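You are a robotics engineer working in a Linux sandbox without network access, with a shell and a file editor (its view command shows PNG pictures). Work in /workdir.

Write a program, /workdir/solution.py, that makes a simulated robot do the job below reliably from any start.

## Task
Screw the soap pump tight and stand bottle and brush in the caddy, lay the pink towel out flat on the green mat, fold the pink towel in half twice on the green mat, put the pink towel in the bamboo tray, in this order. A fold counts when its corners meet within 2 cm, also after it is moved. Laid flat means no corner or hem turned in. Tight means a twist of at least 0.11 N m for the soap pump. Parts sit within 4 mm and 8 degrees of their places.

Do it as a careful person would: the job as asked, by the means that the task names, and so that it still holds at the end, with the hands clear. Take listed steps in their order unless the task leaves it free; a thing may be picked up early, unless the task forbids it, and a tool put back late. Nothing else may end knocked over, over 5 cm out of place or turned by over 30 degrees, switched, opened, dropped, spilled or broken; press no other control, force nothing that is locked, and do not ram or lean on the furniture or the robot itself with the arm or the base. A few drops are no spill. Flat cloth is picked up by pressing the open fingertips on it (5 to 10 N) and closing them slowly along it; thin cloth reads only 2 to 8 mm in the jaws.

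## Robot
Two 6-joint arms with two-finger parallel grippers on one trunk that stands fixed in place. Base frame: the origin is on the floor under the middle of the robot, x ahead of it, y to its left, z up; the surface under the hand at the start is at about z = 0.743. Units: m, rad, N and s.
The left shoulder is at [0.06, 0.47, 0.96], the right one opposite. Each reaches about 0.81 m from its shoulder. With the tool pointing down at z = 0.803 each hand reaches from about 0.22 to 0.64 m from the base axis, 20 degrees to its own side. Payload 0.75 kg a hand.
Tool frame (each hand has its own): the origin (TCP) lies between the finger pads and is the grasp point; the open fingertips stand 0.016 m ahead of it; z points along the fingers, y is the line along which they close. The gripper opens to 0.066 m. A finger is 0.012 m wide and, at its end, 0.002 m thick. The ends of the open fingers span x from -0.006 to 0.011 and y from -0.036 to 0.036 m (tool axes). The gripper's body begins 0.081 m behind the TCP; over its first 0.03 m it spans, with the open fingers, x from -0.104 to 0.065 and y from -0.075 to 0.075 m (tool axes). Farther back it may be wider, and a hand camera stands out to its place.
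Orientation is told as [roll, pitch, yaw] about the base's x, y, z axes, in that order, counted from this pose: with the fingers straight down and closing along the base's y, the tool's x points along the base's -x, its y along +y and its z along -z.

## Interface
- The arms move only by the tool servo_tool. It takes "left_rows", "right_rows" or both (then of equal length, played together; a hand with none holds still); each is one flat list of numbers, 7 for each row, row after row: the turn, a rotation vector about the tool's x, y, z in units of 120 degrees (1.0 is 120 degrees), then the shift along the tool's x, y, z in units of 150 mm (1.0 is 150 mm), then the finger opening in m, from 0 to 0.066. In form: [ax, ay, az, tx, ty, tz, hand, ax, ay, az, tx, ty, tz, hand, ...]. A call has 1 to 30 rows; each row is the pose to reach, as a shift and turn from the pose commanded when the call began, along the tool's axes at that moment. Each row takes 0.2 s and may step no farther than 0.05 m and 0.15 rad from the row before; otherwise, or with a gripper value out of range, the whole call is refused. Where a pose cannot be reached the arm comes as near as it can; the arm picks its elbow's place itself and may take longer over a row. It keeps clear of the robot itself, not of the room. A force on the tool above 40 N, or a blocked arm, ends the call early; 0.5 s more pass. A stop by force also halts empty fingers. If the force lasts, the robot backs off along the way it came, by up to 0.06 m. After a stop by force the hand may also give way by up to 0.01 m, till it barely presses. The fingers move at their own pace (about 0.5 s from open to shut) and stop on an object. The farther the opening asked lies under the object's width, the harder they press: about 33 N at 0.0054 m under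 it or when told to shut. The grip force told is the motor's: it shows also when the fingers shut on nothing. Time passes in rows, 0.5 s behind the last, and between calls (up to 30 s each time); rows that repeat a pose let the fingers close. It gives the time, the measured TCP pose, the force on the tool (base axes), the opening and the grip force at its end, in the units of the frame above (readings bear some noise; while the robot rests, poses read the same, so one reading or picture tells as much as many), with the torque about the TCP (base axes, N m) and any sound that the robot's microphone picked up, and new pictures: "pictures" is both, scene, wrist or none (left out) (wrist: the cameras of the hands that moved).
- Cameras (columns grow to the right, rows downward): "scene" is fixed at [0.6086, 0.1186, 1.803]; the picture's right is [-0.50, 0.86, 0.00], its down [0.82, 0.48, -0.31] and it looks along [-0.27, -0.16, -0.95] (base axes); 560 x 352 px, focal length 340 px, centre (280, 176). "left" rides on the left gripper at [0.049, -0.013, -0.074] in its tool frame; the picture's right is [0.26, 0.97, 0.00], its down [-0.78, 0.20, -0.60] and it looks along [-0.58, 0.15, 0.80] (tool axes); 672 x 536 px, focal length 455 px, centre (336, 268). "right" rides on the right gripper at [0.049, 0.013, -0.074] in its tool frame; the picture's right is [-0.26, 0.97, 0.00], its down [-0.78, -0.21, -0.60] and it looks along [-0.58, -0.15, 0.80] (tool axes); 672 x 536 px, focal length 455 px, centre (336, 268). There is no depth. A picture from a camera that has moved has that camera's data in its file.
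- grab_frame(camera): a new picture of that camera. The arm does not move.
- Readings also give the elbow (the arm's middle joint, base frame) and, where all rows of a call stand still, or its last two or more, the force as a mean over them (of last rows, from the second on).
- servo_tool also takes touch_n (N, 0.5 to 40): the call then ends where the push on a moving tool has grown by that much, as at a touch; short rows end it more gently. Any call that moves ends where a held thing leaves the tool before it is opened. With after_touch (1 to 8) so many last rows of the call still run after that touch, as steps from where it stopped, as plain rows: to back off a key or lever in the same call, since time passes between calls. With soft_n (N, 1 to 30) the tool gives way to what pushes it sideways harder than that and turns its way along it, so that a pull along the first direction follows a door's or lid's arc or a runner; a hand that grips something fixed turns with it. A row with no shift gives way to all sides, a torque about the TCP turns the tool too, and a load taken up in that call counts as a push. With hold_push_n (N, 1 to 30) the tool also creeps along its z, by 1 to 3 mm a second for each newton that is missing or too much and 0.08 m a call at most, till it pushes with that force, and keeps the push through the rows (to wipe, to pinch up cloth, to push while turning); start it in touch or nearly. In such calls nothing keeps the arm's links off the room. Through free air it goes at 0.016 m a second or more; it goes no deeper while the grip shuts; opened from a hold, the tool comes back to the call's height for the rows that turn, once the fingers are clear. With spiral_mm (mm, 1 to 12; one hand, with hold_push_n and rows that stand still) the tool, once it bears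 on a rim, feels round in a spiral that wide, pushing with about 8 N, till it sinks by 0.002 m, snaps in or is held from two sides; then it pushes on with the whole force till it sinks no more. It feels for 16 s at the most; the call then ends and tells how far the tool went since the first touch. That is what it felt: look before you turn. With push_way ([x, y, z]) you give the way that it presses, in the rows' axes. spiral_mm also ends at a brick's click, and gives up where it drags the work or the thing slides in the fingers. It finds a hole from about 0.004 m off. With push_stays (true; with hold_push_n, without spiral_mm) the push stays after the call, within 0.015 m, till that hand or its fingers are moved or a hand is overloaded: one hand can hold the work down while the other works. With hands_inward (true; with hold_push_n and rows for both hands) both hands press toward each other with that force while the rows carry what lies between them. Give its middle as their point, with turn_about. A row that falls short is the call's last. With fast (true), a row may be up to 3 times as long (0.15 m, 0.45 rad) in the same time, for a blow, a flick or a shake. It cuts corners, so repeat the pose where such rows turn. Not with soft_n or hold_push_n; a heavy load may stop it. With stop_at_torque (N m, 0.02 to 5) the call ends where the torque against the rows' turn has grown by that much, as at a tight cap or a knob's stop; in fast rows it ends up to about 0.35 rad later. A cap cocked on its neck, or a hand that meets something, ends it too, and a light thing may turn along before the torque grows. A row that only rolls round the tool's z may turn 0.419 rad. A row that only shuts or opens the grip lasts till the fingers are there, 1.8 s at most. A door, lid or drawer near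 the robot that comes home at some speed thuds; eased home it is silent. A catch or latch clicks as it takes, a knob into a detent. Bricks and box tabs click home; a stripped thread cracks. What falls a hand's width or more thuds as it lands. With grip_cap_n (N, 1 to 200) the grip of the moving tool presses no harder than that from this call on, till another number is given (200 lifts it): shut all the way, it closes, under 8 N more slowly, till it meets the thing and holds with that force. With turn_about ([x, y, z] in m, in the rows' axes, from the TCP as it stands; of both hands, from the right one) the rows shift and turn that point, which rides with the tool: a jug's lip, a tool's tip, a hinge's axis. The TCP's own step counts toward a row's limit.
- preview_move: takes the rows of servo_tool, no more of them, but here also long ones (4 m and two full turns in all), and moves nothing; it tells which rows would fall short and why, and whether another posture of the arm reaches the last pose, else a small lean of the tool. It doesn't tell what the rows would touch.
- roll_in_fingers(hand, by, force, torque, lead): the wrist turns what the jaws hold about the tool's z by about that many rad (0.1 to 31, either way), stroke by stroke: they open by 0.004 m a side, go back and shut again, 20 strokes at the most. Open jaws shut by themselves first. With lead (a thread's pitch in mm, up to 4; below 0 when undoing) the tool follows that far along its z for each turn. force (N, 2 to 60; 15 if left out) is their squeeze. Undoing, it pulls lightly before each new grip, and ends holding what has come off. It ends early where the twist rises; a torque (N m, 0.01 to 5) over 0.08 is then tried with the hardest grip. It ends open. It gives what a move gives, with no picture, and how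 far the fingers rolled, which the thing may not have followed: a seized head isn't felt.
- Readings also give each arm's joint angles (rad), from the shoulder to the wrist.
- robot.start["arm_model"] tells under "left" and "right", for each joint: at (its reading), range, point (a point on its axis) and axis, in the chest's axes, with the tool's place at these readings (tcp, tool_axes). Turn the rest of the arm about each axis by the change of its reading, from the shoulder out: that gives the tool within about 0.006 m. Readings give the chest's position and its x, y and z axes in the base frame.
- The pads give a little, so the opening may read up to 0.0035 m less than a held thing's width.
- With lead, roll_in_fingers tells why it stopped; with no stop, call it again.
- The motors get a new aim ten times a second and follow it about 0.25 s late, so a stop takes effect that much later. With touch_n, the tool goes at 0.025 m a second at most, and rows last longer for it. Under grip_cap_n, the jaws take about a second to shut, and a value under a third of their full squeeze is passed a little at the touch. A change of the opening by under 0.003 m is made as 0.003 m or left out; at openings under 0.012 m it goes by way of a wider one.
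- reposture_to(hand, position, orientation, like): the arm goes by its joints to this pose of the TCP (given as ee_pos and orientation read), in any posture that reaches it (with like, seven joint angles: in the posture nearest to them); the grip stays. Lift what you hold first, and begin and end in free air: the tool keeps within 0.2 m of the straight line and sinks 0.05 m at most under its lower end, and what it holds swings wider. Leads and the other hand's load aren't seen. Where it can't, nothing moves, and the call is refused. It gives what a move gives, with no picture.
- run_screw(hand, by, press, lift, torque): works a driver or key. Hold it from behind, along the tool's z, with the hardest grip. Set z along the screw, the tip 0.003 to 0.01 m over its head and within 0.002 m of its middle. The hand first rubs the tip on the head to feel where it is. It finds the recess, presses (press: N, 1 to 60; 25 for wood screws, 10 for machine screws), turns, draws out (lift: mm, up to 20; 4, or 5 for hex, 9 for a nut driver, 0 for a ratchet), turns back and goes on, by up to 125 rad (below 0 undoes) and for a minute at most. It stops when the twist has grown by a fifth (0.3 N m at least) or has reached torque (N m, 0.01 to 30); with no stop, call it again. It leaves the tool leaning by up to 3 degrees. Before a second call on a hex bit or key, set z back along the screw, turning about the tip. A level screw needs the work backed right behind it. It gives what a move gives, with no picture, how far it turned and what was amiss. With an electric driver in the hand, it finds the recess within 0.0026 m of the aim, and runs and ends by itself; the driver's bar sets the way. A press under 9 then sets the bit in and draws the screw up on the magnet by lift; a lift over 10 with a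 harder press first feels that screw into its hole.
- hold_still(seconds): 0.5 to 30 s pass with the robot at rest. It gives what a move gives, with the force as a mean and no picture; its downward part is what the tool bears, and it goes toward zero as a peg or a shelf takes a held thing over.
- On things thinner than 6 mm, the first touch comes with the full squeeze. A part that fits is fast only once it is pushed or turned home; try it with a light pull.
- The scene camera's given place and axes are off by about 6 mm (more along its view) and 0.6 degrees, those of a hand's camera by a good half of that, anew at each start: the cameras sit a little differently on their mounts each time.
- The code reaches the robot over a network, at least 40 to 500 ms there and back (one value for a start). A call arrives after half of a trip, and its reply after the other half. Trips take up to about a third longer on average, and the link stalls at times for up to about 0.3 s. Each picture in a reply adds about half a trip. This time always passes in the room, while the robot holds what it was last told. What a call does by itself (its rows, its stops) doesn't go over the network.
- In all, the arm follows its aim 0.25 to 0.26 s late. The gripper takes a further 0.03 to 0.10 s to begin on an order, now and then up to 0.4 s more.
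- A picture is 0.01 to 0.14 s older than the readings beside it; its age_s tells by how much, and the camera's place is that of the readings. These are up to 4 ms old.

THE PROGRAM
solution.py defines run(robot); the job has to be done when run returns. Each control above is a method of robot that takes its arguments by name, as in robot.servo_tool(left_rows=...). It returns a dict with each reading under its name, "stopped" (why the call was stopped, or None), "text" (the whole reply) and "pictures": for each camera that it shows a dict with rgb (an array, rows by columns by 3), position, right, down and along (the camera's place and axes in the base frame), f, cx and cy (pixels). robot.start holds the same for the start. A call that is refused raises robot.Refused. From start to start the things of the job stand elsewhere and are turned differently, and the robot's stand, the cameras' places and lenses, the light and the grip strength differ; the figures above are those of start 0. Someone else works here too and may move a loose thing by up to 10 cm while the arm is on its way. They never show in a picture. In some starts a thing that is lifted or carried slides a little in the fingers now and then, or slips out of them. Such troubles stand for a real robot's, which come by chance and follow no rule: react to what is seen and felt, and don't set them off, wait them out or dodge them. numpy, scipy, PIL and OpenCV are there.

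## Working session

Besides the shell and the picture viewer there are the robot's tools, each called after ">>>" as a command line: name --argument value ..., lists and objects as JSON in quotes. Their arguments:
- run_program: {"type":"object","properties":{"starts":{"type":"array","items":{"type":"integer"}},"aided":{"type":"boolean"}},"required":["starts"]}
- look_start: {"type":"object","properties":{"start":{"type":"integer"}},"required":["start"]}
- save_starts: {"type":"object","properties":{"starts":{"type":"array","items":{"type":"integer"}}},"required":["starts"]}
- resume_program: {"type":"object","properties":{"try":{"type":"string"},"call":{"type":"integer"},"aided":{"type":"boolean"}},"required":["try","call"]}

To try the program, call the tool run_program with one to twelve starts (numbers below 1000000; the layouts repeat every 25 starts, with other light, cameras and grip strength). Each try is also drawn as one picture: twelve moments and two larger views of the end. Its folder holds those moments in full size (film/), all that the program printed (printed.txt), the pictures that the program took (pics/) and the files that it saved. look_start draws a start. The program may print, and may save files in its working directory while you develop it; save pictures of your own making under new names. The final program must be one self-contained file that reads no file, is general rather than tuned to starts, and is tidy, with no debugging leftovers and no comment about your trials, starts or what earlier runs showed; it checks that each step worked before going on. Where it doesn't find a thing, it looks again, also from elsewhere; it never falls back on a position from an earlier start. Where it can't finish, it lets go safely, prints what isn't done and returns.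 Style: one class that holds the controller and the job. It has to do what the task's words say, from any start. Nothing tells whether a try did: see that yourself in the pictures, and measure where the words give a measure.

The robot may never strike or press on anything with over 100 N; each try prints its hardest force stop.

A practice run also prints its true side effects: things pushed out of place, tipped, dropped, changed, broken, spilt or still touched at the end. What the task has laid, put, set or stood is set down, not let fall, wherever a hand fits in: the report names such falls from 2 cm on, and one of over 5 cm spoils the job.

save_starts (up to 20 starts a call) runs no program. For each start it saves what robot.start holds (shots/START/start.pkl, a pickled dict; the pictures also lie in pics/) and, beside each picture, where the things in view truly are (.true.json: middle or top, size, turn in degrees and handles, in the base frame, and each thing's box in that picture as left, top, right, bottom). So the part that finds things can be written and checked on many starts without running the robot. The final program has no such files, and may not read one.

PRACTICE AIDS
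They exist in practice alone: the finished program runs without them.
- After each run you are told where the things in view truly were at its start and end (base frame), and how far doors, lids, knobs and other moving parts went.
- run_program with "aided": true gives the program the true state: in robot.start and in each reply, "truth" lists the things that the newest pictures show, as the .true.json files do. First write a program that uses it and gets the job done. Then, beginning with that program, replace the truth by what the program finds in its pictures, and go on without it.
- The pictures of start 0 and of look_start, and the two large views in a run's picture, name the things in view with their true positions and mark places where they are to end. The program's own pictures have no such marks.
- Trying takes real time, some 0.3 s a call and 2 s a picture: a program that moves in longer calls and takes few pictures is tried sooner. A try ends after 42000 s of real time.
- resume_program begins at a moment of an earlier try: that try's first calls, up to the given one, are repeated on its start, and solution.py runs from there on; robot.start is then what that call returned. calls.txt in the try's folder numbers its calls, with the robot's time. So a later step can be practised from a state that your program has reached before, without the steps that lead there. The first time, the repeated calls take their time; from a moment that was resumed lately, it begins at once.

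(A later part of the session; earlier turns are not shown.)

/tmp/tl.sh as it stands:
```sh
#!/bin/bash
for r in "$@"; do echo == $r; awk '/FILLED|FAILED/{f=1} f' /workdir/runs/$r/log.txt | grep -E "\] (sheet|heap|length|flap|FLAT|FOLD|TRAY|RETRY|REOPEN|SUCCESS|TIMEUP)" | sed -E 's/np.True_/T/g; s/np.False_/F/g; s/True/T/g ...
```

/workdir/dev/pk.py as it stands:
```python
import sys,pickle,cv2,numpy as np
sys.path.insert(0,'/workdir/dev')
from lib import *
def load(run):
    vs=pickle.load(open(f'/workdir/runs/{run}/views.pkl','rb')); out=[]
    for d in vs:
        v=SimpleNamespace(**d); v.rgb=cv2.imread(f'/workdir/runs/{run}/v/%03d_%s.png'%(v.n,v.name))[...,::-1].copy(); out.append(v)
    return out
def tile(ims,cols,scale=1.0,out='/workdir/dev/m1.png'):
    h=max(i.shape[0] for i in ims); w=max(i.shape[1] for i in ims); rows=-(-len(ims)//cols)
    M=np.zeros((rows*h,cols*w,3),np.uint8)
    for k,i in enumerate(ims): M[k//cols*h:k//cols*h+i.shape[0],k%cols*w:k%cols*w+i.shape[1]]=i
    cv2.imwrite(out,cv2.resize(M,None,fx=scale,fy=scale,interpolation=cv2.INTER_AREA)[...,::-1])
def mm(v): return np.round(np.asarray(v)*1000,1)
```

```bash
cd /workdir/dev; /tmp/tl.sh 029_start400 029_start401 029_start402 029_start403 029_start404 029_start405 029_start406 029_start408 029_start409 029_start410 029_start411 029_start407
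```

```text
== 029_start400
[329] sheet [ 591.1 -281.3] [157.5 254.1] area 0.212 [1.9 1.51 1.43 1.19] [F, F] F
[369] L405/3.7 L445/2.1 L442/2.2 L471/0.5 L467/2.6 L416/4.2 L494/1.8 flap left
[569] sheet [290.4 46.5] [207.9 499.2] area 0.448 [1.17 1.98 0.98 1.05] [F, F] F
[574] heap 1 [340. 178. 0.]
[609] L394/3.0 L435/3.8 L442/2.4 L451/6.6 L476/2.1 L469/2.6 flap left
[794] sheet [296.7 54.8] [218.9 501.7] area 0.515 [1.12 2.36 0.93 1.13] [F, F] F
[799] heap 1 [344. 188. 0.]
[841] L400/3.8 L444/2.2 L433/2.9 L443/3.5 L406/2.6 L456/2.9 flap left
[1024] sheet [387.6 -3.8] [294.6 438.3] area 0.612 [0.98 1.78 1.09 1.51] [F, F] F
[1042] heap 1 [ 314. -142. 0.]
[1077] L370/2.9 L473/2.2 flap right
[1149] sheet [389. -46.6] [302.8 441. ] area 1.013 [2.09 1.75 1.76 1.77] [F, T] F
[1180] sheet [394.1 -21.2] [302.3 440. ] area 1.012 [1.81 1.71 1.65 1.65] [T, T] T
[1180] FLAT 1.0 1
[1204] FOLD1 [[3, -2, 5], [0, -1, 14]]
[1226] FOLD2 71.8 [[0, 0, 0], [0, 1, 10], [8, 61, 40], [11, 71, 31]]
[1226] TIMEUP
== 029_start401
[322] sheet [ 681.1 -250.4] [153.9 245.3] area 0.206 [1.77 1.75 1.76 1.52] [F, F] F
[366] L475/1.3 L405/3.2 L460/2.6 flap right
[463] sheet [387.2 -43.6] [301.7 436. ] area 0.987 [2.08 1.59 1.69 2.04] [F, F] F
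[512] L424/6.6 L446/2.2 L470/2.8 flap right
[609] sheet [393.1 -33.9] [303.6 436.4] area 1.007 [1.79 1.69 1.65 1.74] [T, T] T
[609] FLAT 1.0 -1
[634] FOLD1 [[9, -4, 21], [0, 11, 16]]
[670] FOLD2 13.4 [[0, 0, 0], [-3, 13, 6], [3, 1, 17], [-2, 12, 21]]
[675] sheet [312. 49. 743.] [163.6 222.2] area 0.267 [1.79 1.7 1.77 1.78] [F, F] F
[786] sheet [ 303.4 -268.] [180.8 433. ] area 0.365 [2.63 1.8 1.04 1.5 ] [F, F] F
[786] TRAY 437.4 [[0, 0, 0], [-225, 97, 3], [-213, 382, 8], [-200, 358, 28]]
[786] RETRY ('the towel does not lie folded within the tray') ['stow', 'stow', 'check_stowed']
[795] sheet [ 302.6 -269.2] [181.7 433.8] area 0.368 [2.65 1.8 1.05 1.5 ] [F, F] F
[839] L467/2.8 L466/2.8 flap right
[910] sheet [384.4 -40.5] [300.8 440.9] area 1.005 [1.83 1.7 1.69 1.76] [T, T] T
[941] sheet [393.4 -18.1] [303.7 437.9] area 1.005 [1.78 1.74 1.64 1.61] [T, T] T
[941] FLAT 0.98 1
[966] FOLD1 [[8, -2, 12], [-2, 4, 15]]
[1003] FOLD2 23.9 [[0, 0, 0], [-3, 5, 10], [10, -15, 18], [2, 5, 22]]
[1003] RETRY ('the corners of the folded towel lie 23 mm apart') ['fold_across', 'fold_across']
[1015] sheet [318. 44. 743.] [163.6 232.3] area 0.272 [1.78 1.65 1.82 1.77] [F, F] F
[1063] L366/3.7 L381/2.8 L486/2.8 flap right
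[1149] RETRY ('the towel slipped from the fingers') ['spread_and_fold', 'spread_towel', 'shake_out', 'lay_out', 'lay_down', 'carry
[1163] sheet [489.3 121.2] [249.3 272.8] area 0.363 [1.8 1.72 2.21 1.66] [F, F] F
[1202] L370/1.8 L431/1.2 L461/2.8 flap right
[1289] TIMEUP
== 029_start402
[366] sheet [ 618.3 -247.9] [160.6 244.1] area 0.209 [1.7 1.42 1.52 1.18] [F, F] F
[415] L466/3.0 L467/1.9 flap right
[494] sheet [382.8 -38.2] [304.2 439.3] area 1.010 [1.77 1.62 1.71 1.74] [T, T] T
[494] FLAT 0.98 -1
[522] FOLD1 [[-3, -5, 14], [-10, 4, 5]]
[563] FOLD2 13.3 [[0, 0, 0], [-11, 4, 1], [-6, -5, 16], [-3, 8, 25]]
[570] sheet [290.1 46.3] [162.5 228.3] area 0.275 [1.69 1.71 1.82 1.76] [F, F] F
[688] TRAY 20.2 [[0, 0, 0], [0, -11, 10], [6, -1, 20], [-3, 9, 27]]
[688] RETRY ('the corners of the folded towel have shifted') ['stow', 'stow', 'check_stowed']
[700] sheet [ 371. -385.1] [216.3 157.1] area 0.248 [1.76 1.74 1.56 1.79] [F, F] F
[751] L210/8.9 L188/3.7 L392/3.3 L331/2.6 L467/2.2 L454/2.2 flap left
[957] sheet [388.2 -8.4] [308.5 428.2] area 0.956 [0.98 1.7 1.74 1.68] [F, T] F
[991] sheet [397.2 -23.6] [300.5 438.3] area 0.998 [1.68 1.73 1.61 1.6 ] [T, T] T
[991] FLAT 0.98 1
[1018] FOLD1 [[6, -3, 19], [1, 2, 15]]
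[1060] FOLD2 14.8 [[0, 0, 0], [0, 4, 6], [2, -6, 13], [-5, 7, 27]]
[1066] sheet [317.9 42.] [167.4 228.3] area 0.279 [1.91 1.6 1.73 1.82] [F, F] F
[1182] sheet [ 363.1 -380.1] [219.9 166.6] area 0.254 [1.65 1.77 1.77 1.91] [F, F] F
[1182] TRAY 17.8 [[0, 0, 0], [-3, 1, 6], [12, 6, 10], [1, -8, 15]]
[1182] SUCCESS
[1182] RETRY ('again') ['put_towel_away']
== 029_start403
[351] sheet [ 634.8 -257.6] [153. 225.1] area 0.189 [1.54 1.57 2.11 1.26] [F, F] F
[386] L510/2.7
[395] RETRY ('the towel slipped from the fingers') ['spread_and_fold', 'spread_towel', 'shake_out', 'lay_down', 'carry_cloth']
[409] sheet [364.3 140.6] [332.9 181.4] area 0.331 [2.02 2.5 2.19 1.65] [F, F] F
[453] L430/2.7 L472/2.4 flap right
[521] sheet [403.4 -43.9] [288.6 409.3] area 0.489 [1.63 0.96 1.46 1.06] [F, F] F
[559] L452/3.7 L446/2.4 L467/2.4 flap right
[651] sheet [404.6 -38.7] [285. 415.3] area 0.461 [1.46 0.86 1.32 0.92] [F, F] F
[691] L449/3.4 L451/2.7 L455/2.0 flap right
[783] sheet [316.9 -89.4] [247.3 483.1] area 0.512 [1.96 2.62 1.32 0.97] [F, F] F
[788] heap 1 [ 384. -186. 0.]
[824] L377/3.4 L444/2.0 L455/1.4 flap right
[920] sheet [387.3 -34.4] [298.1 423.7] area 0.874 [1.74 1.16 1.74 1.7 ] [F, T] F
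[949] sheet [414. -26.8] [264.2 427.4] area 0.839 [1.76 1.7 1.53 1.47] [T, T] F
[974] RETRY ('the towel does not come to lie flat') ['spread_and_fold', 'spread_towel']
[986] sheet [409.7 -24.8] [290.9 428.9] area 0.937 [1.71 1.55 1.75 1.75] [T, T] F
[1015] sheet [407.7 -19.3] [291.5 428.7] area 0.932 [1.73 1.67 1.53 1.69] [T, T] F
[1043] sheet [412.1 -27.7] [293.5 431.6] area 0.940 [1.72 1.51 1.74 1.76] [T, T] F
[1073] sheet [407. -21. 743.] [290.9 428.3] area 0.931 [1.7 1.69 1.5 1.69] [T, T] F
[1101] sheet [414.7 -23.7] [297.6 432. ] area 0.929 [1.62 1.5 1.74 1.71] [T, T] F
[1130] sheet [405. -22. 743.] [290.9 430.3] area 0.934 [1.73 1.74 1.54 1.63] [T, T] F
[1154] RETRY ('the towel does not come to lie flat') ['spread_and_fold', 'spread_towel']
[1167] sheet [417. -27. 743.] [299. 432.3] area 0.915 [1.57 1.44 1.72 1.74] [T, T] F
[1196] sheet [408. -14. 743.] [288.9 430.3] area 0.928 [1.72 1.74 1.57 1.61] [T, T] F
[1213] TIMEUP
== 029_start404
[318] sheet [ 642.7 -271.1] [146. 232.] area 0.193 [1.84 1.47 1.66 1.37] [F, F] F
[353] L418/3.6 L443/2.6 L453/4.6 flap left
[445] sheet [321.3 31.] [224.7 501.1] area 0.487 [0.9 1.74 0.9 0.99] [F, F] F
[486] L399/5.9 L465/2.6 flap right
[553] sheet [389.3 -33.9] [289.4 427.1] area 0.881 [1.62 1.06 1.66 1.74] [F, T] F
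[582] sheet [412.2 -38.6] [295.5 437.5] area 0.965 [1.65 1.73 1.54 1.59] [T, T] F
[610] sheet [414.3 -32.8] [303.6 435.9] area 0.992 [1.64 1.55 1.72 1.7 ] [T, T] T
[610] FLAT 0.97 -1
[634] FOLD1 [[8, -5, 16], [2, 0, 19]]
[668] FOLD2 21.0 [[0, 0, 0], [-2, -1, 6], [4, -12, 13], [-5, 7, 21]]
[668] RETRY ('the corners of the folded towel lie 19 mm apart') ['fold_across', 'fold_across']
[679] sheet [313. 44. 743.] [169.7 232.3] area 0.290 [1.8 1.7 1.79 1.77] [F, F] F
[722] L362/0.3 L366/1.3 L337/7.9 L373/2.3 L466/3.6 L411/3.0 L464/4.0 flap right
[928] sheet [404. -39. 743.] [309.1 432.3] area 0.995 [1.63 1.54 2. 1.76] [T, T] F
[958] sheet [402.8 -35.7] [302.8 437.5] area 1.004 [1.71 1.68 1.57 1.65] [T, T] T
[958] FLAT 0.98 1
[981] FOLD1 [[19, 5, 11], [0, 9, 18]]
[981] REOPEN
[1010] sheet [321.3 -24.9] [155.6 447.4] area 0.508 [1.68 1.55 1.73 1.69] [F, F] F
[1057] L415/6.3 L364/3.6 L392/7.6 L427/4.6 L302/6.9 L408/4.0
[1197] TIMEUP
== 029_start405
[343] sheet [ 632. -234.5] [148.8 238. ] area 0.201 [1.78 1.27 1.66 1.41] [F, F] F
[381] L468/1.6 L452/2.4 L482/2.2 flap right
[476] sheet [384.1 -37.] [297.3 432.4] area 0.969 [1.69 1.59 1.69 2.05] [T, F] F
[508] sheet [408.1 -22.6] [296.2 434.2] area 0.959 [1.61 1.4 1.72 1.73] [T, T] F
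[537] sheet [389. -21. 743.] [299. 436.3] area 0.989 [1.73 1.74 1.65 1.65] [T, T] T
[537] FLAT 0.97 1
[561] FOLD1 [[10, -1, 13], [0, 1, 14]]
[597] FOLD2 38.5 [[0, 0, 0], [0, 6, 12], [20, -7, 23], [14, 31, 25]]
[597] RETRY ('the corners of the folded towel lie 46 mm apart') ['fold_across', 'fold_across']
[608] sheet [306.4 29.] [154.4 232. ] area 0.266 [1.74 1.62 1.64 1.82] [F, F] F
[649] L279/4.2 L373/2.6 L456/2.7 flap right
[744] sheet [362.3 -59.3] [299.7 432.7] area 0.975 [1.89 1.72 1.7 1.52] [T, T] F
[776] sheet [387.7 -24.9] [300.1 436.4] area 0.989 [1.7 1.72 1.61 1.58] [T, T] T
[776] FLAT 0.98 1
[800] FOLD1 [[2, -4, 13], [3, 0, 15]]
[835] FOLD2 14.3 [[0, 0, 0], [1, 0, 6], [9, -10, 14], [3, 3, 21]]
[840] sheet [316.5 40.] [156.5 232.3] area 0.270 [1.83 1.7 1.76 1.8 ] [F, F] F
[959] sheet [ 334.1 -244.3] [171.5 418.1] area 0.385 [2.15 1.79 1.29 1.8 ] [F, F] F
[959] TRAY 363.8 [[0, 0, 0], [-102, 123, 6], [-92, 352, -3], [-93, 327, 4]]
[959] RETRY ('the towel does not lie folded within the tray') ['stow', 'stow', 'check_stowed']
[967] sheet [ 333. -245.9] [171.5 419.6] area 0.388 [2.16 1.77 1.29 1.88] [F, F] F
[1006] L422/2.2 L490/5.6 flap right
[1081] sheet [391.5 -65.7] [296.8 431.8] area 0.958 [2.11 1.42 1.71 1.78] [F, T] F
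[1112] sheet [396.9 -16.3] [298.6 436.6] area 0.986 [1.81 1.76 1.61 1.72] [T, T] T
[1112] FLAT 0.98 1
[1136] FOLD1 [[0, -3, 13], [-4, 7, 8]]
[1136] REOPEN
[1167] sheet [317.5 -29.1] [154.3 442.5] area 0.492 [1.62 1.69 1.72 1.76] [F, F] F
[1210] L388/3.2 L458/4.8 flap right
[1284] sheet [389.2 -37.6] [291.4 401.2] area 0.675 [1.61 1.41 1.73 3.03] [T, F] F
[1308] RETRY ("the towel's corners could not be picked up") ['spread_and_fold', 'spread_towel', 'lay_again', 'lift_edge']
[1322] sheet [374. -34.8] [297.5 407.4] area 0.689 [1.56 1.51 1.72 3. ] [F, F] F
[1369] L449/3.4
[1369] TIMEUP
== 029_start406
[376] sheet [ 626.9 -316.1] [168.6 236.5] area 0.215 [1.97 1.25 1.45 1.16] [F, F] F
[414] L459/2.9 L475/0.2 L475/2.3 flap right
[505] sheet [388.6 -41.2] [302.4 438.9] area 1.002 [1.78 1.55 1.73 1.76] [T, T] T
[505] FLAT 0.98 -1
[530] FOLD1 [[-6, -3, 7], [-11, 1, 12]]
[567] FOLD2 38.3 [[0, 0, 0], [-11, 7, 5], [1, -11, 5], [-9, 26, 18]]
[567] RETRY ('the corners of the folded towel lie 40 mm apart') ['fold_across', 'fold_across']
[580] sheet [290. 41. 743.] [171.7 234.3] area 0.293 [1.88 1.71 1.78 1.83] [F, F] F
[624] L481/2.7 L436/2.6 L449/2.4 L456/2.7 L429/2.7 L459/2.3 flap right
[803] sheet [395.7 -45.] [306.2 433.1] area 0.992 [1.69 1.55 1.7 1.76] [T, T] T
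[834] sheet [395.9 -21.6] [299.8 434.9] area 0.981 [1.78 1.72 1.67 1.69] [T, T] F
[865] sheet [401.7 -24.4] [300.3 436. ] area 0.963 [1.7 1.58 1.72 1.71] [T, T] F
[897] sheet [393. -27.2] [301.7 437.7] area 1.001 [1.7 1.69 1.63 1.61] [T, T] T
[897] FLAT 0.98 1
[922] FOLD1 [[4, 1, 8], [-26, 14, 1]]
[922] REOPEN
[954] sheet [327.9 -24.1] [158.7 447. ] area 0.524 [1.69 1.64 1.71 1.75] [F, F] F
[998] L397/6.0 L426/0.0 L417/2.7 L481/1.1 flap left
[1116] sheet [391.3 -5.6] [300.7 436.6] area 0.992 [1.59 1.81 1.78 1.69] [T, T] F
[1146] sheet [394.7 -27.8] [301. 438.6] area 1.003 [1.71 1.74 1.65 1.62] [T, T] T
[1146] FLAT 0.99 1
[1171] FOLD1 [[1, -1, 11], [4, 3, 6]]
[1208] FOLD2 20.2 [[0, 0, 0], [4, 2, 6], [6, -13, 15], [3, 7, 23]]
[1208] RETRY ('the corners of the folded towel lie 22 mm apart') ['fold_across', 'fold_across']
[1221] sheet [313. 46. 743.] [161.6 232.3] area 0.277 [1.78 1.59 1.8 1.78] [F, F] F
[1262] L284/0.0 L278/4.0 L348/3.1 L471/2.5
[1350] TIMEUP
== 029_start408
[334] sheet [ 625.8 -257.7] [150.5 233.9] area 0.194 [1.79 1.59 1.55 1.37] [F, F] F
[377] L481/1.3 L447/4.0 L463/2.7 flap right
[477] sheet [383.6 -35.6] [280.5 439.2] area 0.928 [1.74 1.56 1.71 1.68] [T, T] F
[507] sheet [408.6 -36.4] [291.4 439.7] area 0.929 [1.73 1.71 1.68 1.52] [T, T] F
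[536] sheet [406. -21.6] [303.2 437.2] area 1.003 [1.63 1.59 1.73 1.69] [T, T] T
[536] FLAT 0.98 -1
[558] FOLD1 [[-3, -3, 13], [-4, 12, 21]]
[593] FOLD2 15.0 [[0, 0, 0], [-8, 9, 6], [2, 0, 13], [1, 15, 19]]
[598] sheet [323. 51. 743.] [161.6 226.2] area 0.274 [1.84 1.74 1.79 1.69] [F, F] F
[695] sheet [ 346. -378.4] [254.4 160.6] area 0.252 [1.61 2.02 1.61 2.18] [F, F] F
[695] TRAY 205.3 [[0, 0, 0], [0, -8, 8], [3, 1, 15], [-202, 12, 43]]
[695] SUCCESS
[695] RETRY ('again') ['put_towel_away']
== 029_start409
[442] sheet [ 598.6 -253.] [167.8 249.6] area 0.219 [1.77 1.07 1.67 1.07] [F, F] F
[487] L467/0.0 L468/2.7 L450/2.7 L464/2.3 flap right
[626] sheet [304.4 -89.8] [239.6 500.7] area 0.555 [2.04 1.11 1.35 0.98] [F, F] F
[676] L466/2.7 L443/4.6 L451/1.5 flap left
[794] sheet [361.5 13.1] [279.5 428.1] area 0.876 [1.54 2.09 1.8 1.8 ] [F, T] F
[830] sheet [400. -22. 743.] [284.8 434.3] area 0.910 [1.72 1.66 1.43 1.62] [T, T] F
[830] RETRY ('the left hand cannot reach [0.32 0.166 0.743]') ['spread_and_fold', 'spread_towel', 'lay_again', 'lift_edge', 'edge_
[842] sheet [400. -22. 743.] [284.8 434.3] area 0.909 [1.74 1.66 1.43 1.62] [T, T] F
[878] sheet [399. -29.1] [282.8 440.2] area 0.880 [1.63 1.57 1.56 1.62] [T, T] F
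[878] RETRY ('the left hand cannot reach [0.312 0.155 0.743]') ['spread_and_fold', 'spread_towel', 'lay_again', 'lift_edge', 'edge
[890] sheet [399. -30. 743.] [282.8 438.4] area 0.879 [1.63 1.57 1.57 1.62] [T, T] F
[927] sheet [405.8 -31.6] [281. 440.6] area 0.877 [1.7 1.59 1.69 1.6 ] [T, T] F
[927] RETRY ('the left hand cannot reach [0.321 0.153 0.743]') ['spread_and_fold', 'spread_towel', 'lay_again', 'lift_edge', 'edge
[938] sheet [405.9 -31.6] [280.9 440.6] area 0.877 [1.7 1.59 1.69 1.6 ] [T, T] F
[974] sheet [398.8 -28.1] [277.6 441.3] area 0.866 [1.7 1.58 1.6 1.54] [T, T] F
[974] RETRY ('the left hand cannot reach [0.317 0.155 0.743]') ['spread_and_fold', 'spread_towel', 'lay_again', 'lift_edge', 'edge
[985] sheet [398.8 -28.1] [277.6 441.3] area 0.866 [1.7 1.58 1.6 1.54] [T, T] F
[1021] sheet [404.8 -38.4] [266.5 439.9] area 0.843 [1.7 1.62 1.52 1.53] [T, T] F
[1021] RETRY ('the left hand cannot reach [0.318 0.148 0.743]') ['spread_and_fold', 'spread_towel', 'lay_again', 'lift_edge', 'edg
[1032] sheet [404.9 -38.4] [266.3 439.9] area 0.844 [1.7 1.67 1.52 1.53] [T, T] F
[1069] sheet [413.5 -33.4] [257.9 444.1] area 0.815 [1.72 1.62 1.53 1.49] [T, T] F
[1069] RETRY ('the left hand cannot reach [0.333 0.148 0.743]') ['spread_and_fold', 'spread_towel', 'lay_again', 'lift_edge', 'edg
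[1080] sheet [413.3 -33.4] [258.3 444.4] area 0.816 [1.73 1.64 1.53 1.49] [T, T] F
[1117] sheet [417.7 -33.8] [254.2 446.5] area 0.786 [1.75 1.67 1.56 1.47] [T, T] F
[1117] RETRY ('the left hand cannot reach [0.343 0.148 0.743]') ['spread_and_fold', 'spread_towel', 'lay_again', 'lift_edge', 'edg
[1128] sheet [417.7 -33.7] [254.2 446.7] area 0.786 [1.75 1.67 1.57 1.47] [T, T] F
[1165] sheet [416.2 -41.] [250.9 443.6] area 0.771 [1.77 1.62 1.39 1.54] [T, T] F
[1201] sheet [401. -24. 743.] [299. 434.3] area 0.950 [1.75 1.67 1.77 1.73] [T, T] F
[1236] sheet [399. -25. 743.] [294.9 432.3] area 0.948 [1.82 1.61 1.66 1.71] [T, T] F
[1236] RETRY ('the left hand cannot reach [0.32 0.174 0.743]') ['spread_and_fold', 'spread_towel', 'lay_again', 'lift_edge', 'edge
[1247] sheet [399. -25. 743.] [294.9 432.3] area 0.948 [1.83 1.61 1.67 1.71] [T, T] F
[1284] sheet [403.1 -26.1] [291.4 434.6] area 0.936 [1.7 1.63 1.52 1.71] [T, T] F
[1284] RETRY ('the left hand cannot reach [0.314 0.166 0.743]') ['spread_and_fold', 'spread_towel', 'lay_again', 'lift_edge', 'edg
[1296] sheet [403.2 -26.2] [291.4 434.7] area 0.936 [1.7 1.63 1.52 1.71] [T, T] F
[1333] sheet [400.7 -22.1] [284.2 435.9] area 0.886 [1.76 1.55 1.45 1.63] [T, T] F
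[1333] RETRY ('the left hand cannot reach [0.322 0.17 0.743]') ['spread_and_fold', 'spread_towel', 'lay_again', 'lift_edge', 'edge
== 029_start410
[293] sheet [ 567.2 -300.9] [147. 249.5] area 0.190 [1.86 1.41 1.79 1.1 ] [F, F] F
[329] L492/0.6 L491/2.2 flap left
[389] sheet [336.9 -52.3] [289.5 411. ] area 0.648 [1.59 1.74 2.15 1.67] [T, F] F
[406] RETRY ("the towel's corners could not be picked up") ['spread_and_fold', 'spread_towel', 'lay_again', 'lift_edge']
[419] sheet [336.3 -52.2] [288.9 410.9] area 0.646 [1.46 1.76 2.15 1.74] [T, F] F
[438] RETRY ("the towel's corners could not be picked up") ['spread_and_fold', 'spread_towel', 'lay_again', 'lift_edge']
[451] sheet [335.3 -51.7] [289. 410.] area 0.646 [1.42 1.72 2.15 1.74] [T, F] F
[451] RETRY ('the right hand cannot reach [ 0.219 -0.223 0.743]') ['spread_and_fold', 'spread_towel', 'lay_again', 'lift_edge', 'e
[458] sheet [335.3 -52.] [288.7 410.2] area 0.645 [1.43 1.75 2.15 1.74] [T, F] F
[458] RETRY ('the right hand cannot reach [ 0.219 -0.223 0.743]') ['spread_and_fold', 'spread_towel', 'lay_again', 'lift_edge', 'e
[465] sheet [335.2 -51.9] [288.8 410.2] area 0.646 [1.43 1.76 2.15 1.74] [T, F] F
[465] RETRY ('the right hand cannot reach [ 0.218 -0.224 0.743]') ['spread_and_fold', 'spread_towel', 'lay_again', 'lift_edge', 'e
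[472] sheet [335.3 -51.9] [288.7 410.3] area 0.645 [1.42 1.75 2.15 1.74] [T, F] F
[472] RETRY ('the right hand cannot reach [ 0.219 -0.223 0.743]') ['spread_and_fold', 'spread_towel', 'lay_again', 'lift_edge', 'e
[479] sheet [335.6 -51.9] [289.4 409.9] area 0.646 [1.44 1.71 2.15 1.74] [T, F] F
[479] RETRY ('the right hand cannot reach [ 0.218 -0.224 0.743]') ['spread_and_fold', 'spread_towel', 'lay_again', 'lift_edge', 'e
[485] sheet [335.3 -52.] [288.8 409.8] area 0.645 [1.45 1.76 2.15 1.74] [T, F] F
[485] RETRY ('the right hand cannot reach [ 0.219 -0.223 0.743]') ['spread_and_fold', 'spread_towel', 'lay_again', 'lift_edge', 'e
[492] sheet [335.2 -51.8] [288.9 410.3] area 0.646 [1.46 1.76 2.15 1.74] [T, F] F
[492] RETRY ('the right hand cannot reach [ 0.216 -0.223 0.743]') ['spread_and_fold', 'spread_towel', 'lay_again', 'lift_edge', 'e
[500] sheet [335.5 -51.8] [289.6 409.8] area 0.646 [1.45 1.72 2.14 1.74] [T, F] F
[500] RETRY ('the right hand cannot reach [ 0.219 -0.223 0.743]') ['spread_and_fold', 'spread_towel', 'lay_again', 'lift_edge', 'e
== 029_start411
[371] sheet [ 650.6 -244.2] [145.8 238. ] area 0.196 [1.87 1.5 1.76 1.34] [F, F] F
[409] L413/1.9 L461/2.4 flap right
[480] sheet [380.8 -47.] [302.1 440. ] area 0.999 [2.23 1.6 1.71 1.79] [F, T] F
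[510] sheet [392.4 -21.] [302.8 439.4] area 1.009 [1.8 1.77 1.61 1.63] [T, T] T
[510] FLAT 0.99 1
[534] FOLD1 [[11, 2, 8], [-6, 9, 19]]
[570] FOLD2 28.0 [[0, 0, 0], [-7, 14, 6], [9, -9, 19], [-6, 12, 20]]
[570] RETRY ('the corners of the folded towel lie 22 mm apart') ['fold_across', 'fold_across']
[582] sheet [314. 30. 743.] [163.6 232.3] area 0.281 [1.98 1.69 1.9 1.82] [F, F] F
[622] L274/0.0 L262/2.6 L340/2.4 L473/2.9 flap right
[741] sheet [395.9 -38.5] [303.5 433. ] area 0.971 [1.62 1.61 1.75 1.7 ] [T, T] F
[771] sheet [389.4 -27.] [291.3 436.9] area 0.951 [1.77 1.75 1.43 1.62] [T, T] F
[800] sheet [396.3 -25.] [301.7 439.9] area 1.005 [1.7 1.66 1.7 1.71] [T, T] T
[800] FLAT 0.98 -1
[824] FOLD1 [[7, -6, 21], [7, 5, 21]]
[860] FOLD2 10.2 [[0, 0, 0], [0, 5, 8], [-1, 2, 15], [-2, 10, 22]]
[865] sheet [316.8 38.1] [161. 229.1] area 0.278 [1.8 1.75 1.83 1.75] [F, F] F
[973] sheet [ 354.6 -396.5] [208.7 175.8] area 0.256 [1.66 1.81 1.79 1.72] [F, F] F
[973] TRAY 14.8 [[0, 0, 0], [4, 4, 7], [13, 7, 10], [3, 3, 20]]
[973] SUCCESS
[973] RETRY ('again') ['put_towel_away']
== 029_start407
[403] sheet [ 634.2 -233.8] [147.9 231.1] area 0.189 [1.67 1.19 1.68 1.38] [F, F] F
[456] L474/2.0 L464/3.9 flap right
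[541] sheet [386. 7. 743.] [296.9 424.2] area 0.932 [2.09 1.48 1.69 1.71] [F, T] F
[577] sheet [393.7 25.3] [298.2 430.6] area 0.949 [1.74 1.7 1.54 1.6 ] [T, T] F
[613] sheet [402. 28. 743.] [301. 438.4] area 1.004 [1.67 1.67 1.73 1.67] [T, T] T
[613] FLAT 0.98 -1
[643] FOLD1 [[-5, -9, 12], [-9, 8, 1]]
[688] FOLD2 13.0 [[0, 0, 0], [-11, 7, 1], [-2, 3, 15], [1, 12, 25]]
[695] sheet [317. 43. 743.] [157.6 222.2] area 0.263 [1.76 1.69 1.73 1.71] [F, F] F
[828] TRAY 25.5 [[0, 0, 0], [13, -10, 3], [25, 5, 13], [14, 10, 28]]
[828] RETRY ('the corners of the folded towel have shifted') ['stow', 'stow', 'check_stowed']
[842] sheet [ 356.8 -337.4] [215.4 160.7] area 0.251 [1.76 1.64 1.66 1.68] [F, F] F
[895] L193/8.6
[920] RETRY ('the towel slipped from the fingers') ['spread_and_fold', 'spread_towel', 'shake_out', 'take_diagonal', 'take_lowest_
[944] sheet [407.1 81.2] [164.4 169.8] area 0.161 [1.58 2.09 1.75 1.68] [F, F] F
[999] L404/2.3 L451/2.3 L466/2.7 flap left
[1116] sheet [386.1 35.] [301.8 432.2] area 0.984 [1.58 1.64 1.74 1.68] [T, T] T
[1116] FLAT 0.97 -1
[1146] FOLD1 [[7, -1, 18], [-3, 6, 19]]
[1191] FOLD2 20.6 [[0, 0, 0], [-6, 4, 6], [8, -10, 13], [0, 9, 24]]
[1191] RETRY ('the corners of the folded towel lie 21 mm apart') ['fold_across', 'fold_across']
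[1207] sheet [295.1 50.1] [156.8 231.9] area 0.270 [1.73 1.66 1.81 1.71] [F, F] F
[1260] L423/5.5 L371/3.5 L379/5.9
[1353] TIMEUP
```

```bash
cd /workdir/dev; cat /tmp/s1.py; python3 /tmp/s1.py 025 027 029; cat /tmp/p4.py
```

```text
import sys; sys.path.insert(0,'/tmp')
from g1 import *
for run in sys.argv[1:]:
  for r in sorted(glob.glob('/workdir/runs/%s_*'%run)):
    M=marks(r); order=None
    for i,m in enumerate(M):
        if m[0]=='order': order=ast.literal_eval(m[2])
        if m[0]=='FOLD2' and order:
            k=max(j for j in range(i) if M[j][0]=='FOLD1'); S={}
            for x in M[k:i]:
                if x[0] in('shut','lifted','apex','check','base','press') and x[0] not in S: S[x[0]]=x
            chk=[x for x in M[:k] if x[0]=='check']
            if not chk or 'apex' not in S or 'check' not in S: continue
            C0=chk[-1][2][order]; C=S['check'][2][order]; rel=lambda n:S[n][2][order][[2,3]]-S[n][3]['left']
            D=np.linalg.norm(C[:,None,:2]-C[:,:2],axis=2).max()
            print(r[-12:-9],r[-3:],'%3.0f'%D,'f1 L',f((C0[2]-C0[3])),'R',f(C0[1]-C0[0]),'| bef',f((C0[[2,3]]-S['shut'][3]['left'])[:,:2]),'shut w%.0f z%.0f'%(S['shut'][4]['left'],S['shut'][3]['left'][2]-743),f(rel('shut')),'apex w%.1f'%S['apex'][4]['left'],f(rel('apex')),'| end',f((C-C[0])[1:,:2]))
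025 100  11 f1 L [-4,-12,9] R [3,6,21] | bef [[-51,37],[-47,49]] shut w8 z9 [[-46,17,28],[-34,34,11]] apex w6.7 [[-49,-6,28],[-39,26,10]] | end [[-1,4],[0,7],[4,10]]
025 101   9 f1 L [-4,-25,19] R [2,-1,7] | bef [[-51,21],[-47,46]] shut w7 z6 [[-47,16,24],[-35,33,2]] apex w6.5 [[-49,-7,24],[-36,27,3]] | end [[2,-1],[6,-2],[9,1]]
025 101  16 f1 L [-5,-18,20] R [-1,3,21] | bef [[-54,23],[-49,41]] shut w7 z6 [[-46,20,25],[-25,29,-3]] apex w6.8 [[-44,-29,26],[-32,17,-4]] | end [[-4,3],[3,3],[12,2]]
025 102   8 f1 L [-2,-10,11] R [8,-6,13] | bef [[-53,35],[-51,45]] shut w7 z7 [[-48,17,29],[-44,16,1]] apex w6.4 [[-45,-36,24],[-47,-5,9]] | end [[5,-6],[3,-7],[6,0]]
025 103  21 f1 L [-7,-9,8] R [-1,-6,6] | bef [[-55,34],[-48,43]] shut w8 z5 [[-44,13,26],[-29,22,13]] apex w7.8 [[-44,9,23],[-38,4,4]] | end [[-1,-5],[2,3],[13,11]]
025 104  17 f1 L [-5,-19,19] R [-3,-2,5] | bef [[-54,36],[-49,55]] shut w6 z9 [[-49,20,25],[-27,31,-5]] apex w6.2 [[-38,-16,38],[-35,21,13]] | end [[-1,-2],[5,-13],[15,-8]]
025 105  12 f1 L [-8,-13,11] R [-2,5,17] | bef [[-46,34],[-38,47]] shut w8 z7 [[-38,9,33],[-24,29,1]] apex w7.2 [[-41,-6,29],[-27,22,2]] | end [[-2,5],[2,2],[7,10]]
025 119  11 f1 L [1,-12,11] R [3,-3,16] | bef [[-49,36],[-50,48]] shut w7 z6 [[-47,14,30],[-37,38,-2]] apex w7.0 [[-49,-6,30],[-34,39,7]] | end [[1,-3],[8,-8],[5,-1]]
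025 120  11 f1 L [0,-15,20] R [5,6,18] | bef [[-55,28],[-55,43]] shut w8 z8 [[-50,17,27],[-37,30,-5]] apex w7.0 [[-55,-4,25],[-37,26,-8]] | end [[3,6],[0,-5],[3,3]]
025 121  16 f1 L [-5,-10,3] R [0,3,7] | bef [[-58,40],[-54,50]] shut w9 z10 [[-42,27,16],[-26,32,1]] apex w8.3 [[-49,16,13],[-41,22,2]] | end [[-4,3],[5,-10],[9,2]]
025 121  14 f1 L [3,-5,16] R [10,-5,14] | bef [[-55,42],[-58,48]] shut w8 z7 [[-45,24,27],[-38,34,9]] apex w8.0 [[-51,11,20],[-47,23,10]] | end [[10,-1],[5,-7],[2,7]]
025 122  15 f1 L [-10,-17,14] R [0,1,15] | bef [[-52,27],[-42,44]] shut w6 z8 [[-46,2,31],[-25,25,-4]] apex w6.3 [[-48,-18,29],[-26,24,1]] | end [[-2,1],[4,-4],[13,2]]
025 123  13 f1 L [2,-9,18] R [10,-4,18] | bef [[-56,36],[-58,45]] shut w8 z8 [[-51,22,25],[-35,35,-5]] apex w6.6 [[-55,-2,26],[-39,29,-1]] | end [[6,-4],[7,-11],[6,-2]]
025 124  10 f1 L [1,-21,15] R [9,2,11] | bef [[-54,27],[-54,48]] shut w8 z7 [[-44,17,25],[-42,25,4]] apex w7.4 [[-52,-13,25],[-48,8,4]] | end [[8,3],[8,-2],[10,2]]
025 124  25 f1 L [3,-13,22] R [13,-4,14] | bef [[-56,38],[-59,51]] shut w8 z8 [[-50,32,21],[-38,42,-5]] apex w7.0 [[-62,1,22],[-34,39,-10]] | end [[10,-4],[-7,8],[-9,12]]
027 213  15 f1 L [-5,-18,19] R [11,-4,20] | bef [[-55,29],[-50,47]] shut w7 z6 [[-50,16,26],[-25,30,-4]] apex w6.5 [[-50,-18,24],[-36,21,-3]] | end [[9,-4],[6,-3],[15,0]]
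027 215  17 f1 L [-5,-6,10] R [-1,-6,16] | bef [[-52,42],[-47,48]] shut w11 z6 [[-37,20,34],[-26,32,12]] apex w10.5 [[-41,14,24],[-35,23,10]] | end [[-3,-4],[5,-16],[5,-3]]
027 215  28 f1 L [-15,-16,16] R [-10,11,16] | bef [[-51,29],[-36,45]] shut w8 z7 [[-42,8,32],[-23,24,3]] apex w7.4 [[-41,4,31],[-27,16,10]] | end [[-11,12],[5,1],[17,9]]
027 216  23 f1 L [17,-3,17] R [12,-1,23] | bef [[-44,42],[-62,45]] shut w7 z12 [[-42,7,31],[-36,33,-9]] apex w7.2 [[-42,1,30],[-40,29,-9]] | end [[7,-1],[15,-7],[-1,9]]
027 216  12 f1 L [0,-10,20] R [-2,-5,15] | bef [[-54,35],[-54,45]] shut w7 z10 [[-50,24,20],[-34,34,-7]] apex w6.8 [[-59,8,15],[-28,32,-17]] | end [[-4,-5],[-6,-10],[-4,0]]
027 217   6 f1 L [3,-8,19] R [5,4,20] | bef [[-59,36],[-62,44]] shut w7 z7 [[-53,23,25],[-42,35,-4]] apex w6.6 [[-59,-5,28],[-48,27,-3]] | end [[1,4],[3,0],[3,5]]
027 218  19 f1 L [-16,-11,13] R [8,-5,14] | bef [[-51,36],[-35,47]] shut w8 z6 [[-45,25,23],[-23,26,-3]] apex w7.3 [[-42,-20,31],[-25,20,1]] | end [[9,-3],[4,-7],[18,-5]]
027 220  25 f1 L [-21,-17,13] R [11,-5,19] | bef [[-60,31],[-40,48]] shut w7 z8 [[-50,16,26],[-28,12,-5]] apex w6.4 [[-52,-26,26],[-30,7,-3]] | end [[8,-6],[4,1],[25,5]]
027 220  13 f1 L [-2,-9,18] R [-1,5,6] | bef [[-54,40],[-52,49]] shut w7 z11 [[-50,17,26],[-36,32,-7]] apex w6.4 [[-59,6,13],[-36,26,-18]] | end [[-2,2],[-1,2],[5,12]]
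027 221  15 f1 L [1,-3,14] R [-9,3,15] | bef [[-58,46],[-59,49]] shut w8 z11 [[-41,32,11],[-34,35,-3]] apex w7.7 [[-50,16,7],[-49,17,-6]] | end [[-11,2],[-6,-7],[-9,8]]
027 222  22 f1 L [-1,-7,13] R [-6,7,5] | bef [[-52,41],[-50,48]] shut w8 z9 [[-40,27,15],[-36,26,6]] apex w7.7 [[-45,16,18],[-44,12,-1]] | end [[-8,7],[0,-13],[-2,8]]
027 222   8 f1 L [2,-6,17] R [0,7,14] | bef [[-49,38],[-51,44]] shut w7 z8 [[-42,28,23],[-33,37,-5]] apex w6.2 [[-44,-3,31],[-29,32,-12]] | end [[-1,8],[1,3],[-1,8]]
027 223  16 f1 L [0,-7,4] R [2,0,19] | bef [[-57,35],[-57,42]] shut w9 z8 [[-44,24,14],[-40,31,6]] apex w7.4 [[-47,14,6],[-47,18,-4]] | end [[-1,1],[7,-13],[4,2]]
027 224  22 f1 L [-7,-12,13] R [4,-13,6] | bef [[-59,40],[-52,52]] shut w8 z9 [[-51,32,21],[-25,34,1]] apex w7.2 [[-63,2,14],[-35,26,-1]] | end [[2,-4],[-5,-21],[13,-9]]
029 401  13 f1 L [9,-4,21] R [0,11,16] | bef [[-45,41],[-54,45]] shut w8 z10 [[-40,22,30],[-33,38,-6]] apex w7.4 [[-41,16,24],[-35,32,-4]] | end [[-3,13],[3,1],[-2,12]]
029 401  24 f1 L [8,-2,12] R [-2,4,15] | bef [[-49,48],[-57,50]] shut w7 z10 [[-37,25,12],[-38,30,4]] apex w7.2 [[-41,14,14],[-44,20,7]] | end [[-3,5],[10,-15],[2,5]]
029 402  13 f1 L [-3,-5,14] R [-10,4,5] | bef [[-56,45],[-53,50]] shut w8 z11 [[-46,27,19],[-33,32,3]] apex w7.8 [[-50,17,16],[-43,20,-1]] | end [[-11,4],[-6,-5],[-3,8]]
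029 402  15 f1 L [6,-3,19] R [1,2,15] | bef [[-54,40],[-60,43]] shut w8 z9 [[-43,19,32],[-39,35,-6]] apex w6.7 [[-43,-8,35],[-36,29,-9]] | end [[0,4],[2,-6],[-5,7]]
029 404  21 f1 L [8,-5,16] R [2,0,19] | bef [[-47,48],[-55,53]] shut w9 z9 [[-39,27,15],[-39,35,9]] apex w8.3 [[-41,20,16],[-45,27,1]] | end [[-2,-1],[4,-12],[-5,7]]
029 405  38 f1 L [10,-1,13] R [0,1,14] | bef [[-37,51],[-47,52]] shut w6 z8 [[-23,20,21],[-25,25,13]] apex w4.5 [[-28,10,17],[-24,24,7]] | end [[0,6],[20,-7],[14,31]]
029 405  14 f1 L [2,-4,13] R [3,0,15] | bef [[-45,46],[-47,50]] shut w9 z9 [[-36,16,33],[-28,38,-4]] apex w8.6 [[-37,10,27],[-33,31,4]] | end [[1,0],[9,-10],[3,3]]
029 406  38 f1 L [-6,-3,7] R [-11,1,12] | bef [[-55,48],[-49,51]] shut w8 z7 [[-46,1,35],[-42,4,21]] apex w7.6 [[-46,-11,31],[-43,-3,16]] | end [[-11,7],[1,-11],[-9,26]]
029 406  20 f1 L [1,-1,11] R [4,3,6] | bef [[-57,51],[-58,52]] shut w8 z10 [[-43,29,10],[-43,30,-2]] apex w7.8 [[-49,20,9],[-50,20,2]] | end [[4,2],[6,-13],[3,7]]
029 407  13 f1 L [-5,-9,12] R [-9,8,1] | bef [[-52,39],[-47,48]] shut w6 z7 [[-44,17,28],[-29,31,-3]] apex w5.9 [[-47,-4,29],[-31,28,0]] | end [[-11,7],[-2,3],[1,12]]
029 407  21 f1 L [7,-1,18] R [-3,6,19] | bef [[-45,47],[-52,48]] shut w8 z10 [[-35,24,18],[-37,31,6]] apex w7.8 [[-37,15,24],[-43,20,4]] | end [[-6,4],[8,-10],[0,9]]
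029 408  15 f1 L [-3,-3,13] R [-4,12,21] | bef [[-51,42],[-48,45]] shut w8 z7 [[-44,20,29],[-29,33,-2]] apex w7.0 [[-49,4,26],[-30,30,-1]] | end [[-8,9],[2,0],[1,15]]
029 411  28 f1 L [11,2,8] R [-6,9,19] | bef [[-39,49],[-50,47]] shut w7 z8 [[-33,24,4],[-42,28,0]] apex w7.0 [[-38,14,6],[-47,16,0]] | end [[-7,14],[9,-9],[-6,12]]
029 411  10 f1 L [7,-6,21] R [7,5,21] | bef [[-48,40],[-55,46]] shut w10 z8 [[-43,21,30],[-32,38,-4]] apex w8.6 [[-51,5,23],[-33,34,4]] | end [[0,5],[-1,2],[-2,10]]
import sys,re,glob,ast; sys.path.insert(0,'/workdir/dev'); sys.path.insert(0,'/tmp')
from pk import *
from g1 import f
ims=[]
for r in sorted(glob.glob('/workdir/runs/027_*')):
    L=[l for l in open(r+'/log.txt') if 'gap tray' in l or '] order' in l]
    vs=pickle.load(open(r+'/views.pkl','rb'))
    for l in L:
        if 'order' in l: order=ast.literal_eval(l.split('order')[1]); continue
        n=int(l.split('gap tray')[1].split()[0]); top,outer=[np.array(a)/1000 for a in ast.literal_eval(l[l.index('[['):])[:2]]
        k=next(i for i in range(n+1,n+5) if vs[i]['name']=='right'); v=SimpleNamespace(**vs[k]); v.rgb=cv2.imread(r+'/v/%03d_right.png'%k)[...,::-1].copy()
        C=np.array([t for t in vs[n+1]['truth'] if t['name']=='pink towel'][0]['own_corners'])[order]
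        st=np.arange(-.06,.03,.0005); P=at_height(outer,.749)+st[:,None,None]*level(0)+st[:,None]*level(-np.pi/2)
        px=project(v,P); m=sample(pink_mask(v).astype(np.float32),px)>.5; Q=P[m&(st[:,None]>-.04)]-outer
        s=''
        for kk in(2,3,4):
            b=Q[np.argsort(Q@[1,-kk,0])[-5:]].mean(0); s+=' k%d %s'%(kk,f(b[:2]*1000))
        print(r[-3:],'true-outer',f((C-outer)*1000*[1,1,0]+C*[0,0,1000]-[0,0,749]),s)
        im=np.clip(sample(v.rgb.astype(np.float32),px)*1.3,0,255).astype(np.uint8); im[~m]//=2; im=cv2.resize(im,None,fx=2,fy=2)
        for c,col in zip(C,[(0,0,255),(0,200,200),(255,255,0),(255,255,255)]): cv2.circle(im,(int((-(c-outer)[1]+.06)*4000),int(((c-outer)[0]+.06)*4000)),3,col,-1)
        cv2.putText(im,r[-3:],(5,20),0,.7,(255,255,0),2); ims.append(im)
tile(ims,4,1)
```

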